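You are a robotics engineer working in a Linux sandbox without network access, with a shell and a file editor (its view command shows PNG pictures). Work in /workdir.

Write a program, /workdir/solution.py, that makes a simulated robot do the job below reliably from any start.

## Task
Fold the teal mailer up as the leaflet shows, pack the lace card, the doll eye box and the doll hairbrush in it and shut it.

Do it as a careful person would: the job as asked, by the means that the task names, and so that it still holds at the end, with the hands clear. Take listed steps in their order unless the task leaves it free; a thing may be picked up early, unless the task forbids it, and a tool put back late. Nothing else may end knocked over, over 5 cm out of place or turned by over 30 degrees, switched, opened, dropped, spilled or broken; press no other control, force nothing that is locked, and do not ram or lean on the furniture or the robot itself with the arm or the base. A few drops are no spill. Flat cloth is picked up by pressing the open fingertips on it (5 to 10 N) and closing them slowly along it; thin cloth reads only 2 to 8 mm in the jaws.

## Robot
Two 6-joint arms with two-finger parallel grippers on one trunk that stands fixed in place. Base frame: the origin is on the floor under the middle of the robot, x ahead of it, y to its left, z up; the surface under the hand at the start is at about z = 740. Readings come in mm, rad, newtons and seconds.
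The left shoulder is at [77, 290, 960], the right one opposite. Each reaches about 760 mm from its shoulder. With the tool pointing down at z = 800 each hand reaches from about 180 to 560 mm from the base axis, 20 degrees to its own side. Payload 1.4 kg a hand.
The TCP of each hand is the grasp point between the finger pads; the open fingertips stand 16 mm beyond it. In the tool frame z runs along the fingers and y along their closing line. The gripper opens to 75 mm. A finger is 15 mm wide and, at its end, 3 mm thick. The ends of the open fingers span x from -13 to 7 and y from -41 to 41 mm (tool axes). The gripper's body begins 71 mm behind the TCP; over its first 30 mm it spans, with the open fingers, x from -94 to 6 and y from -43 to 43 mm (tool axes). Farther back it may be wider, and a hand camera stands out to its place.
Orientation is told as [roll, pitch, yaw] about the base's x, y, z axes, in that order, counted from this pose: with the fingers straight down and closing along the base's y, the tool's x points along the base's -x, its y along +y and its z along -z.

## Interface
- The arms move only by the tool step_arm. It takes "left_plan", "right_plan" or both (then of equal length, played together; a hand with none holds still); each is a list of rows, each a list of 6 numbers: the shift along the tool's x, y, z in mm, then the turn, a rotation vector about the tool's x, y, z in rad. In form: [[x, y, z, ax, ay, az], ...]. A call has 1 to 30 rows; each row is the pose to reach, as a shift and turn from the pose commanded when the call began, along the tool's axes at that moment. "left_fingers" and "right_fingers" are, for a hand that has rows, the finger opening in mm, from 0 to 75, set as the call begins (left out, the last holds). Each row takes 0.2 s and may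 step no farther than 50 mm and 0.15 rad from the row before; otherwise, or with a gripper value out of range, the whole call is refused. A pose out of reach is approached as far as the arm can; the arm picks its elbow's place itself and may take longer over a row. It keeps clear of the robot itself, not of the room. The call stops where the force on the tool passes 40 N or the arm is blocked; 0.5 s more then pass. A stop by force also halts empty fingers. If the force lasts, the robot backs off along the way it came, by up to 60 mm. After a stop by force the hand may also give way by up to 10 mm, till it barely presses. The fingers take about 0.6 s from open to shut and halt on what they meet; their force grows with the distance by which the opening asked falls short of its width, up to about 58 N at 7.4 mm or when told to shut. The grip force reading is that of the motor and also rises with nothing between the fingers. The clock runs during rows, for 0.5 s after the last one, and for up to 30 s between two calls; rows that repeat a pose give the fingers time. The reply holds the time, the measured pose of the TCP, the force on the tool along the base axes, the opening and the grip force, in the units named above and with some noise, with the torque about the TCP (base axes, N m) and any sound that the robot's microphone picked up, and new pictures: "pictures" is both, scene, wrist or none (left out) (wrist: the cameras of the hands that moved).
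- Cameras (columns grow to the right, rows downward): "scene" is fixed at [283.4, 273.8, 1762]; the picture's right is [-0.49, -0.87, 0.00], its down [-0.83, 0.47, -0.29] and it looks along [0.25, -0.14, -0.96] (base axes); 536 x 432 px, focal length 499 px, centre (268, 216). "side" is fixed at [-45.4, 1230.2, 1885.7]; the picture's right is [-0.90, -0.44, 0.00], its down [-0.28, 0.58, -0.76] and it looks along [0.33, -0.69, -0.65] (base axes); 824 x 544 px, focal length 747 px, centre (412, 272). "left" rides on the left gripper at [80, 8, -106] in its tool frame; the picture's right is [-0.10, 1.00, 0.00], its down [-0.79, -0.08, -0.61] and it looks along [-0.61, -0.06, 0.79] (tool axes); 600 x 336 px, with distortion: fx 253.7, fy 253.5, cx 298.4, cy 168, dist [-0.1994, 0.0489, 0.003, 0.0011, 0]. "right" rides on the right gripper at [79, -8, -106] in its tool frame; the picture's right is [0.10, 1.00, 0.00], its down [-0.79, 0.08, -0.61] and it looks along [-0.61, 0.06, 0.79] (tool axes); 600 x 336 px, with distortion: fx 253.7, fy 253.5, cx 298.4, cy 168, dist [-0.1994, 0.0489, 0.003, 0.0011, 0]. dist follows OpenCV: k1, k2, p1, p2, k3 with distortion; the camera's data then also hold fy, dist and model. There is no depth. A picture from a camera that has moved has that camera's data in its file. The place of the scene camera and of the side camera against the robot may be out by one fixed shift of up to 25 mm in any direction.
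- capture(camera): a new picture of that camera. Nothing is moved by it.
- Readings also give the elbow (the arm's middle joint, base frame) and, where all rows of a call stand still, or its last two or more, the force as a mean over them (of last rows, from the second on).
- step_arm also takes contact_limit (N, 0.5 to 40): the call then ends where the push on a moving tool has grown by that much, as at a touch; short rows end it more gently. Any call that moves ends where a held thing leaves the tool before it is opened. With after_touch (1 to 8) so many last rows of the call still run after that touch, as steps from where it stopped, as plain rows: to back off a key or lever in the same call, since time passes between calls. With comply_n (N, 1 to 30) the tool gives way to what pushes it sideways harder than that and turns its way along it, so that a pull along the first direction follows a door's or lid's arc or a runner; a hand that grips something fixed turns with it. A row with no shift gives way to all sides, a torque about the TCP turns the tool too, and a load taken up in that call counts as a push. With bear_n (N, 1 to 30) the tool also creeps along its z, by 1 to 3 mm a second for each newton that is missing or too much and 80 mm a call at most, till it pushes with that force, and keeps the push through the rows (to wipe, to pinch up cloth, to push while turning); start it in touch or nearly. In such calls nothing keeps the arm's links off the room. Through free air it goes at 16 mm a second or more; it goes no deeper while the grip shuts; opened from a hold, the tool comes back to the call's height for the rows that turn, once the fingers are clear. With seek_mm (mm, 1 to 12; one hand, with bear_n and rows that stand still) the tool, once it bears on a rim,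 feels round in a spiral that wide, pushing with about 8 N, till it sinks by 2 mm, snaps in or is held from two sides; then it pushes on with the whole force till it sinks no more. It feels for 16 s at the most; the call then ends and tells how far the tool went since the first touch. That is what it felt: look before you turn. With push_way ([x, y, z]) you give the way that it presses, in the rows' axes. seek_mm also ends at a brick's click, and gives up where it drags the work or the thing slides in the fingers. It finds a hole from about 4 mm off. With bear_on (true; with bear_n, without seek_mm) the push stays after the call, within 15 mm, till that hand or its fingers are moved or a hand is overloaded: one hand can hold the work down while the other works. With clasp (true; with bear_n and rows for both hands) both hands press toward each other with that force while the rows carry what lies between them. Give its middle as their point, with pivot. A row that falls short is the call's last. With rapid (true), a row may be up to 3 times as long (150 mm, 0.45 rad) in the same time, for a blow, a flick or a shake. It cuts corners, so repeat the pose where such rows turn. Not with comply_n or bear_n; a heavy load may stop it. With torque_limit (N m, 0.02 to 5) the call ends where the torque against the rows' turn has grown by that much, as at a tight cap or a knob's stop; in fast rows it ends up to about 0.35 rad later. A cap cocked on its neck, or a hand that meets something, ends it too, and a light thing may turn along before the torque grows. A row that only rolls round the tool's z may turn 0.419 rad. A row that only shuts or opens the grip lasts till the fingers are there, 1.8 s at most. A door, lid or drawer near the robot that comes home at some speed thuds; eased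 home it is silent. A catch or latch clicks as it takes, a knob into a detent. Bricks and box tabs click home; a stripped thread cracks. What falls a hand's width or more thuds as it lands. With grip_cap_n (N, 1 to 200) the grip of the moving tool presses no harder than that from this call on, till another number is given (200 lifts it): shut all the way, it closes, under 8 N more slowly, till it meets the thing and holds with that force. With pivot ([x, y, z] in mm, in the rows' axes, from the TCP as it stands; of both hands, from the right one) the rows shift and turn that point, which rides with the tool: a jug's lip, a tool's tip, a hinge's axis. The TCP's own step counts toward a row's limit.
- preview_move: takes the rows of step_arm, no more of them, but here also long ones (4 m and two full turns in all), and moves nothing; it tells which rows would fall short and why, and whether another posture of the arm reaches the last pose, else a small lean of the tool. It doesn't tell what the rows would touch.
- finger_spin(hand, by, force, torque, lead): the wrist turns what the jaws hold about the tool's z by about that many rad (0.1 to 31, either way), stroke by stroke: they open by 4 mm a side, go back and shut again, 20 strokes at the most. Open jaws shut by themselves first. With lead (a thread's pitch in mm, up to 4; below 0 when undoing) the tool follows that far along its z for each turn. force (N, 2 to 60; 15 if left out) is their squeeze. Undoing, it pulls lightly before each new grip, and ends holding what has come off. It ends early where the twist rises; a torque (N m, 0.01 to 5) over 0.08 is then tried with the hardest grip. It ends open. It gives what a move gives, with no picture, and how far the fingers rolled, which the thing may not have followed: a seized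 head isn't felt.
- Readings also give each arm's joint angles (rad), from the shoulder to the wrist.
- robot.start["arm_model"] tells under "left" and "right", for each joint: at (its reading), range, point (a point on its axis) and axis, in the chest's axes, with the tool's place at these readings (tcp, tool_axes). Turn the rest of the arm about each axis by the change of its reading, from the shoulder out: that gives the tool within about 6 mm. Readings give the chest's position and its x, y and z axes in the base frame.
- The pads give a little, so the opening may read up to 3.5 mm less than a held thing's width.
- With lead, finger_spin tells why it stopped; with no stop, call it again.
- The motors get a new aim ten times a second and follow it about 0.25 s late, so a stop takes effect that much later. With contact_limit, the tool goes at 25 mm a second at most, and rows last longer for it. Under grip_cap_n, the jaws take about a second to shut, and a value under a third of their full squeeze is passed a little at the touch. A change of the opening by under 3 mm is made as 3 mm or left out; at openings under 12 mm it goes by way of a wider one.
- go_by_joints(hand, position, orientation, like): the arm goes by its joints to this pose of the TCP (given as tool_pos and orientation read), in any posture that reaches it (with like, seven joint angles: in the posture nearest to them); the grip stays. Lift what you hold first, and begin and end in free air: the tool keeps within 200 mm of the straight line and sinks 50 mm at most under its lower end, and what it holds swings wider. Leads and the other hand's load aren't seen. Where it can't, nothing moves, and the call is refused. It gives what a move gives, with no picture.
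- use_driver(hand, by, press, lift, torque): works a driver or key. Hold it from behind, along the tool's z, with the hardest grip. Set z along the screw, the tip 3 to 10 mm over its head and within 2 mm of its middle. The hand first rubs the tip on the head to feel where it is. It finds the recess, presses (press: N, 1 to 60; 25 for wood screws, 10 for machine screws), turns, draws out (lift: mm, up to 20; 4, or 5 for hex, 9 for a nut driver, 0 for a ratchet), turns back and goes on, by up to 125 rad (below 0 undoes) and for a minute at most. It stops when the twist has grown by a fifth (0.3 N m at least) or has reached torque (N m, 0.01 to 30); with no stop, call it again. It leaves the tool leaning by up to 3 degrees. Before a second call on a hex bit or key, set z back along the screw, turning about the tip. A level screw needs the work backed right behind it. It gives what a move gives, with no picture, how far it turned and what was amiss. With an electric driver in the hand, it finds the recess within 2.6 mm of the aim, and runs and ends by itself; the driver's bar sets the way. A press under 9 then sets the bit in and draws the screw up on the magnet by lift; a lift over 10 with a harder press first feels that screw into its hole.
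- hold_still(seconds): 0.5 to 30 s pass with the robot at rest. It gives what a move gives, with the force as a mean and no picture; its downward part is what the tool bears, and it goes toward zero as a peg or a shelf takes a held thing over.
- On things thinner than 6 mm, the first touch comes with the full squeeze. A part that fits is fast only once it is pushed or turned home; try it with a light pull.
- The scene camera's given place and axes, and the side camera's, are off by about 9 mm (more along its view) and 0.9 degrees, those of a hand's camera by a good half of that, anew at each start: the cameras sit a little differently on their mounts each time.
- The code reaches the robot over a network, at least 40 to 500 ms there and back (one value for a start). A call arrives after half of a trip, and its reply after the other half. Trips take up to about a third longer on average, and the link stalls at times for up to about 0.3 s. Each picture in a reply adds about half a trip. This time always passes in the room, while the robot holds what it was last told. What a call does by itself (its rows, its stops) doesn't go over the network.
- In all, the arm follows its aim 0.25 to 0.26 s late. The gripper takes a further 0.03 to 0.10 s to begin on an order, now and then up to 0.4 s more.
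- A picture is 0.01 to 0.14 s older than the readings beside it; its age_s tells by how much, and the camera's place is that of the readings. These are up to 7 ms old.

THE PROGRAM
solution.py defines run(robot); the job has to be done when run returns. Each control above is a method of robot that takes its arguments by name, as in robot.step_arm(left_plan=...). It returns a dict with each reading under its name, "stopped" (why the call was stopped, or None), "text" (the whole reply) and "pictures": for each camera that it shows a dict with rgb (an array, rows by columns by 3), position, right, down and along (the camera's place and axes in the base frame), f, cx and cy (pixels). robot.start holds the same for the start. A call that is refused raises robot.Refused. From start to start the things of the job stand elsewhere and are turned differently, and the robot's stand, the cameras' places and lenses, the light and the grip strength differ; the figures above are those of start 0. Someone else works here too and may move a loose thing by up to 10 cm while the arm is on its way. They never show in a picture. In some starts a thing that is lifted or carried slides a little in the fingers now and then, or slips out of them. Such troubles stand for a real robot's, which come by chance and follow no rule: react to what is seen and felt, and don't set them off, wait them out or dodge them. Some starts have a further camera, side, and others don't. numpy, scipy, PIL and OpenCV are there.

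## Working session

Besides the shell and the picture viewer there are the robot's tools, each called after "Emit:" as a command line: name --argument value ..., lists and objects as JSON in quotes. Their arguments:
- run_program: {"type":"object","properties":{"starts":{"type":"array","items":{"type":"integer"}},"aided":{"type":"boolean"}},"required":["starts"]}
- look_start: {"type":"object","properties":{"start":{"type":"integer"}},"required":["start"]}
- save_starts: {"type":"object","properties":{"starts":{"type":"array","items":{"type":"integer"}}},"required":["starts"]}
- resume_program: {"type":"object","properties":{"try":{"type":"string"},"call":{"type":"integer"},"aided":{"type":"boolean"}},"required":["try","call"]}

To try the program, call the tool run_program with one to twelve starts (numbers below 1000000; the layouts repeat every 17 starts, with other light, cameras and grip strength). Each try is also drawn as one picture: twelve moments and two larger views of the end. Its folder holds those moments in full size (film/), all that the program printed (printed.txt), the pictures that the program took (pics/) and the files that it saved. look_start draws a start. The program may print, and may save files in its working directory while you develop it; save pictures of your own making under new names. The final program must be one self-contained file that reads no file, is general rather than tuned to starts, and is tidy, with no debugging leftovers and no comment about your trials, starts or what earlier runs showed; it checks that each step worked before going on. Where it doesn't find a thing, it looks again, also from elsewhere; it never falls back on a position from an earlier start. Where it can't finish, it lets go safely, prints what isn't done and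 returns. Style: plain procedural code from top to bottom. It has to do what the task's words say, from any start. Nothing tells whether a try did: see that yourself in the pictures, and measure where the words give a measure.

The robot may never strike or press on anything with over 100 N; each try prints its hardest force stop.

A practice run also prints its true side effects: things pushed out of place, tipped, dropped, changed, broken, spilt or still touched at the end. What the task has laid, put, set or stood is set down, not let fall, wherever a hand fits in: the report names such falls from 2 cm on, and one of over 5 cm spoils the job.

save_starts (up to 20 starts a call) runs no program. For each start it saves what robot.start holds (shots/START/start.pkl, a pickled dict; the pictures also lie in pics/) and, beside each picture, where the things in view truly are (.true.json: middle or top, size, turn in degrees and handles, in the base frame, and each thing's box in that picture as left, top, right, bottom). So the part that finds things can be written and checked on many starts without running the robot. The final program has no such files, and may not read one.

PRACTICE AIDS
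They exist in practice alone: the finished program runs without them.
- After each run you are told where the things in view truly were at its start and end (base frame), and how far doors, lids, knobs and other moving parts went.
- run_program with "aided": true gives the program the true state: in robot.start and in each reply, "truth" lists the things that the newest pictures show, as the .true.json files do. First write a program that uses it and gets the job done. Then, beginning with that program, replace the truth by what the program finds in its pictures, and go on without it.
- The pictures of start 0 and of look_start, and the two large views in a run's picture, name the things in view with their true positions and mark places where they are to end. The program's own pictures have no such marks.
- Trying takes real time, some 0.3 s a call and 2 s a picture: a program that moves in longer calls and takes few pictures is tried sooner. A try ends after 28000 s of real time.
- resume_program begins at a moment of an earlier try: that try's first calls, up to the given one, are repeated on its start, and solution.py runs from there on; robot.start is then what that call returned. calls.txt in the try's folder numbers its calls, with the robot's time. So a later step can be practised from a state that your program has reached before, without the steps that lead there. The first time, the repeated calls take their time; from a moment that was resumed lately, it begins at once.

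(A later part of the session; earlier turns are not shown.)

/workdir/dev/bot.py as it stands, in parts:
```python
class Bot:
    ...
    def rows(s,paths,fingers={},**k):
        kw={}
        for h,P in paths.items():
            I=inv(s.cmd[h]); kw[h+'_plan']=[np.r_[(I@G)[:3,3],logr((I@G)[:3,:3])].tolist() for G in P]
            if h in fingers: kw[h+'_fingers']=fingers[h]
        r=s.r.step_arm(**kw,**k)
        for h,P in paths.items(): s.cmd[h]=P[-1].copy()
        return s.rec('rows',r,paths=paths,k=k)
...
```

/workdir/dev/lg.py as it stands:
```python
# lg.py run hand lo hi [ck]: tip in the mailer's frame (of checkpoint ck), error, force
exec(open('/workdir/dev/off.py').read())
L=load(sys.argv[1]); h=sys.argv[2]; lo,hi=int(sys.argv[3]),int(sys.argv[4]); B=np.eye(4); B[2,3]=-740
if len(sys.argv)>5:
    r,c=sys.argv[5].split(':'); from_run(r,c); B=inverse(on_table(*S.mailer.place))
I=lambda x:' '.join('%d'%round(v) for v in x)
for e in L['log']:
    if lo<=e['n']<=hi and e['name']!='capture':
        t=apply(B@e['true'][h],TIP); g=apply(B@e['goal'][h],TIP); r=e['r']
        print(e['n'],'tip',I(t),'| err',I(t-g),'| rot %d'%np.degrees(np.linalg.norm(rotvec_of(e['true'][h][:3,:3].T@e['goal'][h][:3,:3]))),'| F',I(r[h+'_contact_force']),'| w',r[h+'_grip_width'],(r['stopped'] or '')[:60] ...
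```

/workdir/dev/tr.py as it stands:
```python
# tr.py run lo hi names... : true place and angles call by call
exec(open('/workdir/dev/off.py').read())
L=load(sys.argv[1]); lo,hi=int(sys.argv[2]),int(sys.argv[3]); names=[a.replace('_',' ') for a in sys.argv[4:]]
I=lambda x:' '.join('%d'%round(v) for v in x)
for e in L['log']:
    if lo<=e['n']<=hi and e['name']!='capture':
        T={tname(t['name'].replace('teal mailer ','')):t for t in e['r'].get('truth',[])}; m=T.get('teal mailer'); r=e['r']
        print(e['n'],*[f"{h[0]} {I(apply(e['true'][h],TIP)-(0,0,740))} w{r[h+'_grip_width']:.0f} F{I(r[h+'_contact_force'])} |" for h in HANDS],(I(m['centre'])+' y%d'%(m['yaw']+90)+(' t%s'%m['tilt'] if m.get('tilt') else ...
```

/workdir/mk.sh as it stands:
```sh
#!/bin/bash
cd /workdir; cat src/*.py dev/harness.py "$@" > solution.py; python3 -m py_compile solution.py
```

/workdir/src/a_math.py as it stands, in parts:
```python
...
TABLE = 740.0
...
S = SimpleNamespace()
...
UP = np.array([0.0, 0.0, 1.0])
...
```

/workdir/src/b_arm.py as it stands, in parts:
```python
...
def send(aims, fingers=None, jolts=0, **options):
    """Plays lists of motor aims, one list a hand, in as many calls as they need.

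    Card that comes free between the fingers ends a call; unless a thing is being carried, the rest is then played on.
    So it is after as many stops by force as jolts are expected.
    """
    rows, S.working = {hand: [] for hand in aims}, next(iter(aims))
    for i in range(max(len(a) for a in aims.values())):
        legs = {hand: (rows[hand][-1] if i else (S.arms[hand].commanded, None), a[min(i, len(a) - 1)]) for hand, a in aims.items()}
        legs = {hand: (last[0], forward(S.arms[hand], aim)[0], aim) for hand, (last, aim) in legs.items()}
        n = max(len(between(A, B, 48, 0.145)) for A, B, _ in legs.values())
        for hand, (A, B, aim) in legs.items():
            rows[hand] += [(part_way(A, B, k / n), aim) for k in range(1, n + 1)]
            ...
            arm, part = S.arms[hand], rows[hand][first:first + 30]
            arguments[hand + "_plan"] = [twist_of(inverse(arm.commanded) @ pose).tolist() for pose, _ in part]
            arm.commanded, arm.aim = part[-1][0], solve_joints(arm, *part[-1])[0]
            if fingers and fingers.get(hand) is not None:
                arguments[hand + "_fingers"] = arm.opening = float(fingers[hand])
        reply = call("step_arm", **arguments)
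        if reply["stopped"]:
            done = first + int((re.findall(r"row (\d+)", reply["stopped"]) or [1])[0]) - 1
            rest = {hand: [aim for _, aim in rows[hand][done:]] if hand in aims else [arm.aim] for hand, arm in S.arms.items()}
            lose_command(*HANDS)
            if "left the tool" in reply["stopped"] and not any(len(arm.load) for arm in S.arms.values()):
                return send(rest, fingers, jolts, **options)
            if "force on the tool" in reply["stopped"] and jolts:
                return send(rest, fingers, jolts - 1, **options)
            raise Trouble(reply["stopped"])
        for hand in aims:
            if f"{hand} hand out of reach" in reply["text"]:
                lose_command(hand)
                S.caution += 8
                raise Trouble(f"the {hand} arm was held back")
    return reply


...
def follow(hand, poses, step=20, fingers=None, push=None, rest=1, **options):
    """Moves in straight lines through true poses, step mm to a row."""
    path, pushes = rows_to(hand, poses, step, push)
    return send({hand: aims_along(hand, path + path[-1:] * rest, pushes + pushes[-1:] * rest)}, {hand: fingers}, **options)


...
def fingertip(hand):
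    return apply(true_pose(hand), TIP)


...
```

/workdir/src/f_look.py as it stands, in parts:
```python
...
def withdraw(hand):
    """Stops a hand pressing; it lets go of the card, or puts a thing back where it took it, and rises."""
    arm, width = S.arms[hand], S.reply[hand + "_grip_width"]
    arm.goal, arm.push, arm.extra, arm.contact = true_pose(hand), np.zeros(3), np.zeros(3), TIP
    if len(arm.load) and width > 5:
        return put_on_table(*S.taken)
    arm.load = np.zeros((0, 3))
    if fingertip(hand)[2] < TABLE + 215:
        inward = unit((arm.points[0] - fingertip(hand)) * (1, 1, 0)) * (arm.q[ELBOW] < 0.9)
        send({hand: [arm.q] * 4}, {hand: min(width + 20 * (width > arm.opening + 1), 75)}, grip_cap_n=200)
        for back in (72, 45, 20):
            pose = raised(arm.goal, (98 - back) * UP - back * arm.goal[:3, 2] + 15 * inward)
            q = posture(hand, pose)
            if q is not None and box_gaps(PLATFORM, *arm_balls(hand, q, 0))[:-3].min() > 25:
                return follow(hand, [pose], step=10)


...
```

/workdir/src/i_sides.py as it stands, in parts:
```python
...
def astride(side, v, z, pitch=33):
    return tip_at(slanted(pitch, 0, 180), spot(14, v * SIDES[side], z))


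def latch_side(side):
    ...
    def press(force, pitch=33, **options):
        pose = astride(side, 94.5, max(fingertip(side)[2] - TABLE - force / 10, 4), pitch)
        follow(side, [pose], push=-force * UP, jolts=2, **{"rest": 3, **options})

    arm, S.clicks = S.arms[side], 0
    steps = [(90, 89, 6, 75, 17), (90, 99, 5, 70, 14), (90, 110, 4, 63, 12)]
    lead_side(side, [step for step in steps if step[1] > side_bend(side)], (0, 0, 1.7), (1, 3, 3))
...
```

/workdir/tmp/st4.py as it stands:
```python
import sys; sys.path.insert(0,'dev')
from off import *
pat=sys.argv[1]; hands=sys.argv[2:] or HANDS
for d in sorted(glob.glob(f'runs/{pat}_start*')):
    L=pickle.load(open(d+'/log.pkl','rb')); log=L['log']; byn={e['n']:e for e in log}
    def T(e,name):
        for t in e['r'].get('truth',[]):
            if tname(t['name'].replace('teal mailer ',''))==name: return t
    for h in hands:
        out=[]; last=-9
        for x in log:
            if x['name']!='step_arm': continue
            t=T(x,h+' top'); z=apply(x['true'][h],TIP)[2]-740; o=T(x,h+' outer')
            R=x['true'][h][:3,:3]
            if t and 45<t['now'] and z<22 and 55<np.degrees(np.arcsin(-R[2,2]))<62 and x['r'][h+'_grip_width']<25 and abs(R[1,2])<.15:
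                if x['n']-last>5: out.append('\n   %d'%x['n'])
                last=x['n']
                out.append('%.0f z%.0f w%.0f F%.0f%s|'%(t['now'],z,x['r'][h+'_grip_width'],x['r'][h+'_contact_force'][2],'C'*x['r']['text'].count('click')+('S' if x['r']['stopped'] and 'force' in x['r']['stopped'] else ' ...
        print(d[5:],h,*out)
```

```bash
cd /workdir && python3 tmp/st4.py '10[0234]' right
```

```text
100_start1 right 
   675 49 z19 w15 F1| 49 z19 w15 F-0| 50 z18 w15 F4| 58 z15 w8 F6| 60 z13 w9 F18| 61 z13 w9 F20| 65 z12 w9 F24| 70 z10 w9 F26| 70 z11 w13 F26| 70 z10 w13 F22| 70 z12 w16 F16| 69 z13 w10 F14| 69 z12 w10 F15| 72 z12 w9 F16| 75 z12 w9 F15| 80 z11 w9 F22CC| 90 z8 w13 F25| 90 z8 w13 F22| 90 z11 w13 F11| 90 z13 w13 F-2| 
   953 87 z21 w14 F2| 87 z20 w14 F0| 87 z20 w14 F-1| 87 z21 w14 F-1| 87 z6 w14 F3|
100_start10 right 
   669 49 z20 w14 F1| 50 z20 w14 F-0| 52 z16 w14 F5| 60 z14 w10 F10| 60 z13 w9 F18| 61 z12 w8 F23| 61 z12 w8 F25| 61 z11 w8 F26| 70 z11 w14 F26| 70 z10 w13 F26| 70 z13 w14 F18| 70 z13 w9 F14| 72 z12 w9 F17| 80 z11 w9 F20CC| 82 z9 w13 F25| 88 z9 w13 F25| 90 z12 w13 F13| 89 z12 w13 F2| 
   797 88 z10 w14 F3|
100_start11 right
100_start15 right 
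   555 49 z18 w15 F1| 50 z17 w15 F1| 51 z14 w15 F7| 59 z13 w9 F9| 61 z11 w9 F19| 64 z10 w9 F22| 66 z7 w9 F23| 67 z10 w9 F19| 72 z7 w16 F25| 71 z10 w15 F19| 70 z11 w15 F17| 72 z11 w9 F16| 80 z9 w9 F17| 80 z9 w9 F17CC| 89 z6 w13 F21| 90 z6 w13 F18| 90 z10 w13 F12| 89 z13 w13 F-1| 
   702 88 z20 w14 F1| 88 z18 w14 F-2| 88 z20 w14 F-2| 88 z20 w14 F-1| 88 z21 w14 F-0| 88 z8 w14 F5|
100_start16 right
100_start2 right 
   925 48 z18 w15 F0| 50 z17 w15 F0| 50 z15 w15 F6| 60 z13 w9 F12| 61 z10 w9 F20| 62 z9 w9 F24| 64 z7 w9 F24| 65 z9 w9 F20| 70 z7 w14 F25| 70 z10 w14 F20| 70 z11 w14 F15| 70 z11 w14 F16| 80 z10 w9 F18CC| 87 z7 w14 F22| 89 z6 w13 F18| 89 z10 w14 F10| 88 z13 w14 F-2| 
   1068 87 z19 w14 F2| 87 z18 w14 F-0| 87 z22 w14 F-1| 87 z9 w14 F4|
100_start6 right 
   634 48 z20 w15 F-0| 50 z15 w15 F3| 59 z13 w8 F9| 61 z11 w9 F20| 61 z10 w9 F21| 66 z9 w9 F24| 77 z7 w9 F24| 86 z7 w13 F20CC| 86 z8 w13 F18| 86 z10 w13 F10| 86 z13 w13 F-1| 
   776 84 z19 w14 F1| 84 z17 w14 F1| 84 z20 w14 F-1| 84 z22 w14 F-1| 84 z5 w14 F5|
102_start102 right 
   629 50 z22 w14 F4| 56 z19 w10 F4| 59 z18 w9 F9| 60 z17 w9 F16| 60 z17 w9 F20| 60 z16 w9 F21| 61 z16 w9 F22| 69 z13 w14 F22| 69 z12 w14 F23| 69 z13 w14 F17| 69 z14 w10 F14| 72 z14 w9 F15| 72 z13 w9 F20| 72 z13 w9 F20| 72 z13 w9 F24| 73 z12 w9 F26| 90 z11 w14 F25CC| 90 z9 w14 F24| 90 z12 w14 F14| 90 z13 w14 F-3| 
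   799 88 z21 w14 F2| 88 z20 w14 F0| 88 z21 w14 F-1| 88 z6 w14 F3|
102_start105 right 
   641 48 z19 w15 F-1| 50 z17 w15 F-1| 50 z16 w15 F4| 60 z14 w9 F8| 61 z13 w9 F16| 61 z12 w9 F21| 64 z12 w9 F24| 73 z10 w9 F25| 90 z8 w13 F24CC| 90 z9 w13 F20| 90 z11 w13 F12| 89 z13 w13 F-2| 
   820 88 z20 w14 F2| 88 z18 w14 F-0| 88 z19 w14 F-2| 88 z6 w14 F4|
102_start106 right 
   666 52 z17 w14 F2| 58 z14 w10 F8| 60 z12 w9 F16| 60 z11 w9 F22| 61 z11 w9 F24| 61 z9 w9 F28| 70 z10 w14 F25| 70 z9 w14 F22| 70 z12 w14 F19| 71 z12 w9 F17| 71 z12 w9 F19| 71 z11 w9 F21| 71 z10 w9 F24| 72 z9 w9 F25| 70 z10 w14 F25| 70 z9 w14 F22| 70 z13 w14 F9| 69 z14 w11 F6| 70 z14 w9 F7| 71 z12 w9 F17| 76 z11 w9 F20| 80 z10 w9 F23CC| 90 z7 w13 F20| 90 z9 w13 F20| 90 z11 w13 F12| 90 z14 w13 F-2| 
   794 88 z20 w14 F2| 88 z20 w14 F-0| 88 z20 w14 F0| 88 z19 w14 F-2| 88 z19 w14 F-1| 88 z6 w14 F4|
102_start109 right 
   721 48 z21 w16 F1| 50 z15 w15 F3| 60 z13 w9 F12| 61 z10 w9 F20| 63 z9 w9 F23| 65 z9 w9 F23| 66 z8 w9 F20| 69 z9 w14 F22| 70 z9 w14 F20| 69 z11 w14 F18| 70 z11 w14 F14| 69 z10 w11 F19| 70 z11 w9 F17| 70 z10 w9 F20| 70 z9 w9 F22| 70 z9 w9 F22| 70 z9 w9 F19| 80 z8 w14 F21CC| 80 z9 w14 F18| 80 z10 w14 F14| 80 z13 w14 F-1| 
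   875 79 z20 w13 F2| 79 z20 w13 F-1| 79 z20 w13 F-1| 79 z7 w13 F4|
102_start113 right 
   668 49 z20 w15 F1| 51 z20 w14 F-0| 52 z15 w14 F6| 59 z14 w9 F12| 60 z13 w9 F16| 60 z11 w9 F21| 60 z11 w9 F24| 61 z9 w9 F25| 70 z10 w14 F24| 70 z9 w13 F22| 70 z12 w14 F16| 69 z12 w12 F16| 73 z12 w9 F18| 75 z11 w9 F18| 78 z10 w9 F20| 80 z9 w9 F22CC| 91 z7 w13 F20| 91 z9 w13 F19| 90 z11 w13 F11| 90 z15 w13 F-2| 
   816 88 z22 w13 F1| 88 z20 w13 F2| 88 z21 w13 F-2| 88 z22 w13 F-1| 88 z6 w13 F3|
102_start118 right 
   758 48 z22 w15 F1| 49 z21 w15 F4| 56 z16 w11 F5| 60 z15 w9 F6| 63 z13 w9 F16| 64 z13 w9 F20| 70 z12 w9 F23| 76 z10 w9 F27| 90 z9 w13 F25CC| 90 z8 w13 F22| 91 z10 w13 F16| 90 z13 w13 F-2| 
   882 89 z21 w14 F1| 89 z20 w14 F-0| 89 z20 w14 F-2| 89 z21 w14 F-1| 89 z6 w14 F4|
103_start109 right 
   728 48 z19 w16 F0| 52 z17 w15 F1| 51 z15 w15 F5| 59 z16 w10 F2| 61 z13 w9 F11| 69 z10 w9 F20| 78 z7 w9 F23| 80 z6 w9 F26CC| 85 z7 w13 F25| 91 z7 w13 F24| 91 z9 w13 F16| 90 z13 w13 F-1|
104_start120 right
104_start121 right 
   721 48 z21 w15 F1| 50 z17 w15 F2| 50 z15 w15 F5| 59 z16 w8 F2| 60 z12 w9 F11| 61 z9 w9 F19| 62 z7 w9 F23| 64 z6 w9 F26| 71 z6 w9 F26| 91 z4 w13 F25CC| 91 z7 w13 F22| 92 z7 w13 F25| 92 z7 w13 F18| 91 z13 w13 F-0| 
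   888 90 z20 w14 F3| 90 z18 w14 F1| 90 z20 w14 F-2| 90 z20 w14 F-0| 90 z20 w14 F-2| 90 z6 w14 F4|
104_start124 right 
   608 48 z22 w15 F3| 58 z15 w8 F6| 61 z13 w9 F19| 61 z12 w9 F23| 64 z11 w9 F25| 68 z7 w9 F27| 72 z6 w16 F29| 72 z10 w15 F28| 71 z7 w15 F27| 70 z12 w14 F19| 70 z12 w9 F18| 71 z12 w9 F17| 71 z11 w9 F21| 71 z10 w9 F25| 74 z8 w9 F27| 87 z5 w14 F27CC| 91 z9 w14 F26| 91 z10 w14 F17| 90 z12 w14 F-0| 
   763 89 z21 w14 F1| 89 z19 w14 F-1| 89 z19 w14 F-2| 89 z21 w14 F-1| 89 z7 w14 F4|
104_start125 right
104_start127 right 
   634 49 z21 w15 F0| 49 z19 w15 F3| 59 z15 w9 F10| 61 z13 w9 F20| 70 z12 w9 F22| 74 z10 w9 F26| 80 z9 w9 F28CC| 91 z6 w13 F28| 91 z6 w13 F30| 91 z6 w13 F29| 91 z10 w13 F18| 90 z12 w13 F-1| 
   793 88 z3 w14 F0| 88 z20 w14 F2| 88 z18 w14 F1| 88 z22 w14 F-1| 88 z20 w14 F-1| 88 z20 w14 F0| 88 z7 w14 F3|
104_start128 right 
   770 49 z22 w15 F1| 50 z15 w15 F4| 58 z14 w10 F10| 62 z12 w9 F20| 62 z10 w9 F24| 62 z9 w9 F28| 62 z10 w9 F27| 70 z8 w14 F27| 70 z8 w14 F29| 70 z9 w14 F28| 70 z11 w14 F21| 69 z11 w11 F21| 78 z10 w9 F19| 78 z10 w9 F21| 78 z10 w9 F24| 78 z7 w9 F26| 79 z7 w9 F27| 86 z6 w14 F27CC| 92 z9 w14 F25| 92 z9 w14 F18| 91 z13 w14 F-0| 
   932 89 z19 w14 F2| 89 z17 w14 F-0| 89 z19 w14 F-2| 89 z20 w14 F-1| 89 z21 w14 F-1| 89 z6 w14 F4|
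104_start131 right 
   632 50 z19 w15 F0| 50 z15 w15 F3| 59 z13 w9 F11| 61 z11 w9 F22| 62 z9 w9 F25| 69 z9 w9 F26| 80 z6 w9 F28CC| 91 z4 w13 F28| 92 z8 w14 F25| 92 z8 w14 F19| 92 z11 w14 F-1| 
   746 90 z20 w14 F3| 90 z21 w14 F1| 90 z21 w14 F-3| 90 z21 w14 F-3| 90 z4 w14 F2| 
   776 90 z2 w14 F4| 90 z20 w14 F2| 90 z18 w14 F2| 90 z21 w14 F-3| 90 z8 w14 F3|
104_start132 right 
   672 54 z16 w16 F7| 59 z15 w10 F10| 63 z14 w9 F18| 63 z14 w8 F23| 63 z14 w8 F25| 63 z13 w8 F27| 70 z12 w14 F27| 70 z10 w14 F26| 70 z14 w14 F18| 69 z14 w12 F19| 69 z14 w12 F19| 69 z14 w10 F20| 69 z14 w10 F19| 69 z14 w10 F21| 69 z13 w10 F26| 69 z10 w10 F28| 69 z9 w14 F28| 69 z10 w14 F28| 69 z14 w14 F7| 72 z15 w9 F6| 76 z14 w9 F17| 76 z14 w9 F23| 76 z13 w9 F24| 76 z11 w9 F26| 90 z9 w14 F28CC| 90 z7 w14 F28| 90 z12 w14 F17| 90 z13 w14 F-1| 
   821 89 z10 w14 F3|
104_start133 right
104_start134 right
```

```bash
cd /workdir && python3 - <<'E'
import sys; sys.path.insert(0,'dev'); from ed import *
sub('i_sides','''        pose = astride(side, 94.5, max(fingertip(side)[2] - TABLE - force / 10, 4), pitch)
        follow(side, [pose], push=-force * UP, jolts=2, **{"rest": 3, **options})

    arm, S.clicks = S.arms[side], 0
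''','''        pose = astride(side, 94.5, max(fingertip(side)[2] - TABLE - force / 10, lowest), pitch)
        follow(side, [pose], push=-min(force, most) * UP, jolts=3, **{"rest": 3, **options})

    # The left arm works nearer its shoulder, where it is stiffer.
    lowest, most = (11, 23) if side == "left" else (4, 26)
    arm, S.clicks = S.arms[side], 0
''')
sub('b_arm','''                return send(rest, fingers, jolts - 1, **options)
''','''                rest.update({hand: [aim + (S.arms[hand].q - aim) / 4 for aim in rest[hand]] for hand in aims})
                return send(rest, fingers, jolts - 1, **options)
''')
sub('b_arm',"    So it is after as many stops by force as jolts are expected.","    So it is, more gently, after as many stops by force as jolts are expected.")
sub('f_look','''min(width + 20 * (width > arm.opening + 1), 75)''','''min(width + 20 * (width > min(arm.opening + 1, 6)), 75)''')
E
grep -n "jolts" src/*.py; cat src/j_things.py
```

```text
src/b_arm.py:139:def send(aims, fingers=None, jolts=0, **options):
src/b_arm.py:143:    So it is, more gently, after as many stops by force as jolts are expected.
src/b_arm.py:166:                return send(rest, fingers, jolts, **options)
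src/b_arm.py:167:            if "force on the tool" in reply["stopped"] and jolts:
src/b_arm.py:169:                return send(rest, fingers, jolts - 1, **options)
src/i_sides.py:154:        follow(side, [pose], push=-min(force, most) * UP, jolts=3, **{"rest": 3, **options})
src/j_things.py:139:    follow("right", [above(pose, 10), pose], step=4, push=[0 * UP, -1.5 * UP], jolts=1)
# ---------------------------------------------------------------- moving the things

# Where each thing can be gripped: how far along it, the fingers' turn against it (degrees), its width there, and the cost.
GRIPS = {"lace card": [(0, 0, 44, 0)], "doll eye box": [(0, 0, 40, 0), (0, 90, 52, 2)], "doll hairbrush": [(-12, 0, 13, 0), (-28, 0, 13, 2)]}
PACKING_PLACE = vec(385, 72, 0)
SLOTS = {"lace card": (5, 44), "doll eye box": (0, -45), "doll hairbrush": (4, -1)}


def make_grasps(name):
    """Ways to grip a thing, the best first, with the hand's pose in the thing's frame. Those of cost 0 fit in the mailer."""
    grasps = []
    for (along, twist, width, cost), flip, skew, pitch, roll in product(
            GRIPS[name], (0, 180), (0, 15, -15, 30, -30, 42, -42, 54, -54), (29, 22, 36, 40, 44, 10, 0, -12), (0, 9, -9, 17, -17)):
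        span = width / np.cos(np.radians(skew)) + 22 * np.tan(np.radians(abs(skew)))
        if span > 67 or span * np.sin(np.radians(abs(roll))) > 11 or (abs(skew) > 15 and along == -12):
            continue
        ahead = turn([0, 0, np.radians(twist + flip + skew)])[:, 0]
        R, opening = turn(np.radians(roll) * ahead) @ attitude(leaning(ahead, pitch), -ahead), min(span + 26, 75)
        grasps.append(SimpleNamespace(
            hold=resting(R, vec(along, 0, 1.5) + pitch / 9 * ahead, opening), opening=opening, width=width, span=span, pitch=pitch,
            turn=twist + flip + skew, cost=cost + abs(skew) / 10 + abs(roll) / 5 + max(abs(pitch - 29) - 7, 0) / 7))
    return sorted(grasps, key=lambda grasp: (grasp.cost, abs(grasp.pitch - 29)))


def above(pose, height=45):
    """A pose over another; far out, it is drawn a little toward the arm's base."""
    inward = (S.arms["right"].points[0] - pose[:3, 3]) * (1, 1, 0)
    return raised(pose, height * (UP + np.interp(np.linalg.norm(inward), (380, 480), (0, 0.25)) * unit(inward)))


def is_free(pose, opening, room, elbow=38):
    """Whether the right hand has room in a pose and over it, with its elbow bent by so many degrees or more."""
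    q = posture("right", pose)
    if q is None or room(q, opening) < 4:
        return False
    high, miss = motor_angles("right", above(pose), q)
    return miss < 1 and room(high, 75 * (opening > 0)) > 4 and min(q[ELBOW], high[ELBOW]) > np.radians(elbow)


def choose_grasp(name, place):
    """The best grasp of a thing for which there is room, or None."""
    room, grasps = surroundings("right", name), make_grasps(name)
    for elbow, grasp in product((32, 24), grasps):
        if is_free(on_table(*place) @ grasp.hold, grasp.opening, room, elbow):
            return grasp
    return None


def spare_room(middles, goal):
    """How far balls on the table are from the mailer, on its way to a goal, and from where its right flap is taken up."""
    stops = [SimpleNamespace(place=place, angles=S.mailer.angles) for place in np.linspace(S.mailer.place, goal, 5)]
    gaps = [panel_gaps(vec(list(panel_poses(stop).values())), middles - 6 * UP, THING_BALL).min(0) for stop in stops]
    if S.mailer.angles["right outer"] < 45:
        gaps.append(box_gaps((vec(-68, -300, 0), vec(62, -240, 20), 0), apply(inverse(on_table(*goal)), middles), THING_BALL))
    return np.min(gaps, 0)


def clearances(name, places, goal):
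    """How far a thing would be from all else at these places."""
    others = np.vstack([thing_balls(n, place) for n, place in S.things.items() if n != name] + [1e4 * UP])
    middles = np.vstack([thing_balls(name, place) for place in places])
    gaps = [cdist(middles, others).min(1) - 30, middles[:, 0] - S.station[0] - TABLE_EDGE + 3, spare_room(middles, goal) - 5]
    return np.min(gaps + [box_gaps(box, middles, THING_BALL) for box in S.obstacles], 0).reshape(len(places), -1).min(1)


def choose_spot(name, grasp, goal):
    """A place on the table where a thing is out of the way and easy to grip again."""
    base, ranked, room = S.arms["right"].points[0], [], surroundings("right", name)
    for x in np.arange(S.station[0] + TABLE_EDGE + 30, 641, 12):
        rows = vec(list(product([x], np.arange(S.station[1] - 200, -20, 12), np.radians([0, 17, -17, 35, -35, 60, -60, 90, -90]))))
        places = np.c_[rows[:, :2], np.arctan2(rows[:, 1] - base[1], x - base[0]) + rows[:, 2] - np.radians(grasp.turn)]
        gaps, reach = clearances(name, places, goal), np.hypot(x - base[0], rows[:, 1] - base[1])
        merits = np.minimum(gaps, 18) + np.minimum(gaps, 70) / 10 - abs(reach - 430) / 30 - 4 * abs(rows[:, 2]) - 9 * (rows[:, 1] < S.station[1])
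        ranked += [(merit, place) for merit, place, gap in zip(merits, places, gaps) if gap > 7]
    ranked, distinct = [place for _, place in sorted(ranked, key=lambda row: -row[0])], np.zeros((0, 3))
    for place in ranked:
        if not (abs(distinct - place) < (20, 20, 0.35)).all(1).any():
            distinct = np.vstack([distinct, place])
    for places, laters in ((distinct, [later for later in make_grasps(name) if later.cost == 0]), (ranked, [grasp])):
        for place in places:
            if is_free(on_table(*place) @ grasp.hold, grasp.span + 14, room):
                if any(is_free(on_table(*place) @ later.hold, later.opening + 6, room) for later in laters):
                    return place
    raise Trouble(f"there is no room to put the {name} aside")


def rake(name):
    """Draws a thing that cannot be gripped where it lies toward the open table, under the shut fingers."""
    place, base, room = S.things[name], S.arms["right"].points[0], surroundings("right", name)
    outward, ranked = unit((place - base) * (1, 1, 0)), []
    for angle, length in product(np.radians(np.arange(0, 360, 20)), (45, 75)):
        shift = length * turn([0, 0, angle])[:, 0]
        gaps = clearances(name, place + np.outer(np.linspace(0, 1, 6), shift), S.mailer.place)
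        if gaps.min() > min(gaps[0], 0) - 6:
            ranked.append((min(gaps[-1], 45) - abs(np.hypot(*(place + shift - base)[:2]) - 430) / 3, shift))
    for _, shift in sorted(ranked, key=lambda row: -row[0])[:6]:
        for lean, skew, roll in product((30, 45, 58, 15), np.radians((0, -20, 20, -40, 40, -60)), np.radians((0, -45, 45, -90))):
            ahead = turn([0, 0, skew]) @ outward
            R, top = attitude(leaning(ahead, lean), -ahead) @ turn([0, 0, roll]), vec(*place[:2], TABLE + 14)
            if all(is_free(resting(R, point), 0, room, 24) for point in (top, top + shift)):
                press_down("right", R, top, force=4)
                follow("right", [resting(R, top + shift)], step=6, push=1.5 * unit(shift) - 4 * UP, rest=3)
                return lift_off("right")
    raise Trouble(f"there is no way to get at the {name}")


def approach(name):
    """Brings the open right hand over a thing, looking until that stays where it is. Gives the grasp."""
    for _ in range(6):
        if name not in S.things:
            find_things([name])
        planned = S.things[name]
        grasp = choose_grasp(name, planned)
        if grasp is None:
            rake(name)
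            del S.things[name]
            continue
        travel("right", above(on_table(*planned) @ grasp.hold), 75)
        view = take_view("right")
        fit, place = locate_thing(view, name, planned, 65)
        if fit < SURE:
            fit, place = locate_thing(view, name, planned, 130)
        if fit < SURE:
            del S.things[name]
            continue
        if name != "doll hairbrush":
            place[2] = planned[2] + wrap(place[2] - planned[2], np.pi)
        S.things[name] = place
        near = np.hypot(*(place - planned)[:2]) < 14 and abs(wrap(place[2] - planned[2])) < 0.25
        if near and is_free(on_table(*place) @ grasp.hold, grasp.opening, surroundings("right", name), 22):
            return grasp
    raise Trouble(f"the {name} was not found again from close by")


def pick_up(name, grasp):
    pose, arm = on_table(*S.things[name]) @ grasp.hold, S.arms["right"]
    follow("right", [above(pose, 22)], step=10, fingers=grasp.opening)
    settle("right", 1.5)
    follow("right", [above(pose, 10), pose], step=4, push=[0 * UP, -1.5 * UP], jolts=1)
    if fingertip("right")[2] > apply(pose, TIP)[2] + 6:
        raise Trouble(f"the fingers came down on the {name}")
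    follow("right", [pose], fingers=0, push=-1.5 * UP, rest=8, grip_cap_n=14)
    if not grasp.width - 7 < S.reply["right_grip_width"] < grasp.span + 7:
        raise Trouble(f"the fingers did not close on the {name}")
    S.taken = (name, S.things[name], pose)
    arm.load = apply(inverse(pose), thing_balls(name, S.things.pop(name)))
    follow("right", [pose, above(pose, 12), above(pose)], step=9)


def put_down(pose, top):
    """Lowers what the right hand holds from a pose on top to one below, lets go of it and rises again."""
    width, rise = S.reply["right_grip_width"], unit(top[:3, 3] - pose[:3, 3])
    follow("right", [raised(pose, 14 * rise)], step=12)
    settle("right", 1.5)
    follow("right", [pose], step=4, push=-UP)
    S.arms["right"].load = np.zeros((0, 3))
    follow("right", [pose], fingers=width + 13, rest=3, grip_cap_n=200)
    follow("right", [raised(pose, 22 * rise), top], step=10)


def put_on_table(name, place, pose):
    travel("right", above(pose))
    put_down(pose, above(pose))
    S.things[name] = place


def put_aside(name, grasp, goal):
    place = choose_spot(name, grasp, goal)
    pick_up(name, grasp)
    put_on_table(name, place, on_table(*place) @ grasp.hold)


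def put_in(name, grasp):
    """Sets a thing in its slot, with the hand leaning clear of the lid and of the nearer side wall."""
    travel("left", PARKED["left"])
    pick_up(name, grasp)
    u, v = SLOTS[name]
    tilt = np.radians([v / 11, grasp.pitch - 29, 0])
    slot = frame(turn(tilt), (u, v, CARD + abs(tilt[:2]) @ SIZES[name][::-1] / 2))
    pose = on_table(*S.mailer.place) @ slot @ on_table(0, 0, -np.radians(grasp.turn), 0) @ grasp.hold
    travel("right", raised(pose, 98 * UP))
    make_sure("right")
    put_down(pose, raised(pose, 98 * UP))


def clear_way(goal):
    """Puts aside the things that lie where the blank is to be slid and worked on, as far as that can be done."""
    def in_way():
        return [name for name, place in S.things.items() if spare_room(thing_balls(name, place), goal).min() < 9 and tried.count(name) < 3]

    tried = []
    while in_way():
        name = min(in_way(), key=lambda n: (tried.count(n), S.things[n][0]))
        try:
            grasp = approach(name)
            if name in in_way():
                put_aside(name, grasp, goal)
        except Trouble as trouble:
            back_off(trouble)
        tried.append(name)
        find_things(LOOKS, look())


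def is_fuller(views):
    """Whether the pictures show something that is not teal on the mailer's floor, besides what has been packed before."""
    cells = [cell for cell in product(range(-48, 49, 8), range(-80, 81, 8))
             if all((abs(vec(cell) - SLOTS[name]) > vec(SIZES[name]) / 2 + 8).any() for name in S.packed)]
    points, votes = vec([spot(*cell, CARD + 10) for cell in cells]), 0
    for view in views:
        pixels = project(view.picture, view.camera, points)
        clear = (ray_hits(panel_poses(S.mailer), view.camera[:3, 3], points).min(1) > 1) & (sample(view.free, pixels) > 0.9)
        votes += clear * np.sign(0.22 - sample(view.tint, pixels))
    return (votes > 0).sum() > 14


def pack(name):
    for _ in range(8):
        try:
            slide_box(PACKING_PLACE)
            grasp = approach(name)
            if grasp.cost == 0:
                put_in(name, grasp)
            else:
                put_aside(name, grasp, S.mailer.place)
        except Trouble as trouble:
            back_off(trouble)
        views = look()
        if name not in S.things and is_fuller(views):
            S.aside = np.zeros(3)
            return S.packed.append(name)
        find_things([name], views)
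    raise Trouble(f"the {name} is not packed")
```

```bash
cd /workdir && python3 - <<'E'
import sys; sys.path.insert(0,'dev'); from ed import *
sub('b_arm','''            rest = {hand: [aim for _, aim in rows[hand][done:]] if hand in aims else [arm.aim] for hand, arm in S.arms.items()}
''','''            rest = {hand: [aim for _, aim in rows[hand][done:]] for hand in aims}
            rest.update({hand: [arm.aim] for hand, arm in S.arms.items() if hand not in aims})
''')
E
python3 dev/tr.py 104.128 545 566 front back left_outer right_front_ear right_back_ear; python3 dev/lg.py 104.128 right 548 564; python3 dev/tr.py 104.121 805 815 doll_eye_box;  python3 dev/lg.py 104.121 right 807 814; grep -n "eye\| box" runs/104_start121/out.txt | head -20
```

```text
545 l 384 202 89 w74 F0 0 2 | r 393 21 84 w75 F-1 -1 1 | 410 111 741 y-1 front=68 left outer=88 right front ear=86 right back ear=82 
546 l 385 203 89 w74 F-1 0 3 | r 391 17 74 w75 F0 1 6 | 410 111 741 y-1 left outer=88 right front ear=86 right back ear=80 
547 l 385 203 89 w74 F0 0 3 | r 393 18 79 w75 F-4 -5 0 | 410 111 741 y-1 left outer=88 right front ear=85 right back ear=79 
548 l 385 203 89 w74 F0 0 4 | r 395 22 81 w75 F-6 -5 -1 | 410 111 741 y-1 left outer=88 right front ear=85 right back ear=79 
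549 l 385 203 89 w74 F0 0 3 | r 398 24 82 w75 F-3 -4 0 | 410 111 741 y-1 left outer=88 right front ear=85 right back ear=79 
550 l 385 203 89 w74 F0 0 2 | r 394 21 77 w75 F3 2 -1 | 410 111 741 y-1 left outer=88 right front ear=85 right back ear=79 
551 l 385 203 89 w74 F0 1 4 | r 394 21 80 w75 F0 0 -2 | 410 111 741 y-1 left outer=88 right front ear=85 right back ear=79 
552 l 385 203 89 w74 F0 0 4 | r 397 22 74 w75 F0 0 4 | 410 111 741 y-1 left outer=88 right front ear=84 right back ear=78 
553 l 384 202 89 w74 F0 0 3 | r 396 20 75 w75 F5 3 5 | 410 111 741 y-1 left outer=88 right front ear=82 right back ear=76 
554 l 385 203 89 w74 F0 0 2 | r 396 19 74 w75 F6 4 8 | 410 111 741 y-1 left outer=88 right front ear=80 right back ear=72 
555 l 385 203 89 w74 F-1 1 2 | r 393 14 73 w75 F6 2 9 | 410 111 741 y-1 left outer=88 right front ear=73 right back ear=67 
556 l 385 203 89 w74 F0 0 3 | r 390 12 72 w71 F0 -3 10 | 410 111 741 y-1 left outer=88 right front ear=70 right back ear=66 
557 l 385 203 89 w74 F0 0 3 | r 392 12 71 w66 F6 1 12 | 410 111 741 y-1 left outer=88 right front ear=71 right back ear=66 
558 l 385 203 89 w74 F-1 1 3 | r 392 16 57 w63 F2 -2 8 | 403 111 741 y-9 front=92 left outer=90 right front ear=72 right back ear=64 
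559 l 385 204 89 w74 F0 1 4 | r 384 18 57 w59 F2 0 5 | 401 112 741 y-12 front=92 left outer=90 right front ear=72 right back ear=64 
560 l 385 203 89 w74 F0 0 4 | r 384 17 56 w55 F2 3 8 | 401 112 741 y-12 front=92 left outer=90 right front ear=73 right back ear=64 
561 l 385 203 89 w74 F0 0 2 | r 384 17 55 w51 F0 -1 6 | 401 112 741 y-12 front=92 left outer=90 right front ear=74 right back ear=64 
562 l 385 204 89 w74 F-1 0 3 | r 384 16 54 w47 F-1 1 6 | 401 112 741 y-12 front=92 left outer=90 right front ear=74 right back ear=64 
563 l 385 204 89 w74 F0 1 3 | r 380 9 35 w43 F0 1 1 | 401 112 741 y-12 front=76 left outer=90 right front ear=74 right back ear=58 
564 l 385 204 88 w74 F-2 0 3 | r 380 9 35 w43 F0 0 0 | 401 112 741 y-12 front=76 left outer=90 right front ear=74 right back ear=58 
565 l 385 204 88 w74 F0 0 2 | r 383 -3 131 w43 F-4 -3 -2 | 401 112 741 y-12 front=76 left outer=90 right front ear=74 right back ear=64 
566 l 385 205 88 w74 F2 -1 1 | r 383 -3 131 w43 F-1 -1 -1 | 401 112 741 y-12 front=76 left outer=90 right front ear=74 right back ear=64 
548 tip 395 22 81 | err -1 0 0 | rot 0 | F -6 -5 -1 | w 75.0  
549 tip 398 24 82 | err 2 2 0 | rot 0 | F -3 -4 0 | w 75.0  
550 tip 394 21 77 | err -2 -2 -5 | rot 0 | F 3 2 -1 | w 75.0  
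551 tip 394 21 80 | err -1 -1 -1 | rot 0 | F 0 0 -2 | w 75.0  
552 tip 397 22 74 | err 1 0 0 | rot 0 | F 0 0 4 | w 74.9  
553 tip 396 20 75 | err 2 1 0 | rot 0 | F 5 3 5 | w 74.9  
554 tip 396 19 74 | err 3 0 0 | rot 0 | F 6 4 8 | w 74.7  
555 tip 393 14 73 | err -1 -6 -1 | rot 1 | F 6 2 9 | w 74.7  
556 tip 390 12 72 | err -4 -8 -2 | rot 1 | F 0 -3 10 | w 70.6  
557 tip 392 12 71 | err -2 -7 -1 | rot 1 | F 6 1 12 | w 66.1  
558 tip 392 16 57 | err -2 -4 -14 | rot 1 | F 2 -2 8 | w 62.9  
559 tip 384 18 57 | err -9 -2 -14 | rot 2 | F 2 0 5 | w 58.9  
560 tip 384 17 56 | err -9 -3 -13 | rot 2 | F 2 3 8 | w 54.7  
561 tip 384 17 55 | err -9 -3 -13 | rot 2 | F 0 -1 6 | w 50.9  
562 tip 384 16 54 | err -8 -3 -14 | rot 2 | F -1 1 6 | w 46.7  
563 tip 380 9 35 | err -13 -10 -31 | rot 4 | F 0 1 1 | w 42.9  
564 tip 380 9 35 | err 0 0 0 | rot 0 | F 0 0 0 | w 42.9  
806 l 235 432 264 w0 F-1 -1 -1 | r 519 -33 50 w75 F2 0 1 | 395 73 741 y-1 doll eye box=542 -33 748 
808 l 235 432 264 w0 F0 -1 -2 | r 525 -30 28 w75 F-13 -4 1 | 395 73 741 y-1 doll eye box=542 -33 748 
809 l 235 432 264 w0 F-1 -1 -2 | r 528 -30 25 w75 F-9 -2 0 | 395 73 741 y-1 doll eye box=542 -33 748 
810 l 235 432 264 w0 F-1 -1 -1 | r 526 -31 23 w75 F11 5 -2 | 395 73 741 y-1 doll eye box=542 -33 748 
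811 l 235 432 264 w0 F-1 0 -2 | r 527 -32 28 w75 F7 2 -1 | 395 73 741 y-1 doll eye box=542 -33 748 
812 l 235 432 264 w0 F-1 -1 0 | r 528 -30 28 w75 F4 2 0 | 395 73 741 y-1 doll eye box=542 -33 748 
813 l 235 432 264 w0 F0 0 -1 | r 532 -28 18 w75 F-10 -4 6 | 395 73 741 y-1 doll eye box=543 -33 748 
814 l 235 432 265 w0 F0 0 -1 | r 532 -29 20 w75 F4 2 2 | 395 73 741 y-1 doll eye box=543 -33 748 
815 l 345 233 228 w0 F-2 1 -1 | r 532 -29 20 w75 F4 1 2 | 395 73 741 y-1 doll eye box=543 -32 748 
808 tip 525 -30 28 | err -3 0 1 | rot 0 | F -13 -4 1 | w 74.8  
809 tip 528 -30 25 | err 0 0 -2 | rot 0 | F -9 -2 0 | w 74.8  
810 tip 526 -31 23 | err -2 -2 -5 | rot 0 | F 11 5 -2 | w 74.8  
811 tip 527 -32 28 | err -1 -2 0 | rot 0 | F 7 2 -1 | w 74.8  
812 tip 528 -30 28 | err 0 -1 1 | rot 0 | F 4 2 0 | w 74.8  
813 tip 532 -28 18 | err -1 -1 13 | rot 0 | F -10 -4 6 | w 74.8  
814 tip 532 -29 20 | err 1 0 2 | rot 0 | F 4 2 2 | w 74.8  
1:  find card:s78(-12 2 2) card:r64(-13 1 0) card:r48(42 103 43)  box:s71(-12 2 0)  box:r36(103 -70 -47)  box:r26(270 -176 11) rush:s84(-12 1 0) rush:r21(142 -447 -174) rush:r48(30 18 71)
3:  pick[118] c0.0 p22 t180 w40  box:r75(-13 0 -2)
5:  find card:r21(11 62 -11) card:s61(-11 3 2)  box:r-1(-284 23 68)  box:s79(-13 2 1) rush:r75(-14 5 3) rush:s85(-12 1 0)
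8:  find card:r21(-117 310 -21) card:s74(-13 3 -2)  box:r6(-132 146 -40)  box:s79(-13 2 1) rush:r69(-15 7 6) rush:s86(-12 1 0)
11:  find card:r12(-277 229 -4) card:s74(-13 3 -2)  box:r-2(-284 28 66)  box:s79(-13 2 1) rush:r28(1 36 -118) rush:s45(285 -51 -106) rush:r80(-11 -1 1)
40:  pick[813] c2.0 p36 t90 w75  box:r83(-12 -1 1)  box:r68(-12 1 -1)  box:r81(-7 2 0)
41:  at 813 ['put_aside', 'pick_up', 'pick_up'] Backing off: the fingers came down on the doll eye box
43:  find  box:r61(-14 4 1)  box:s72(-13 1 0)
44:  pick[829] c1.5 p29 t15 w43  box:r69(-12 -0 1)
46:  find  box:r0(-231 146 61)  box:s75(-13 3 0)
47:  pick[854] c0.0 p29 t0 w40  box:r69(-14 -1 -2)
```

```bash
cd /workdir && : > dev/x.py && ./mk.sh dev/x.py && python3 -c "import ast;ast.parse(open('solution.py').read())"
```

```text
(no output)
```

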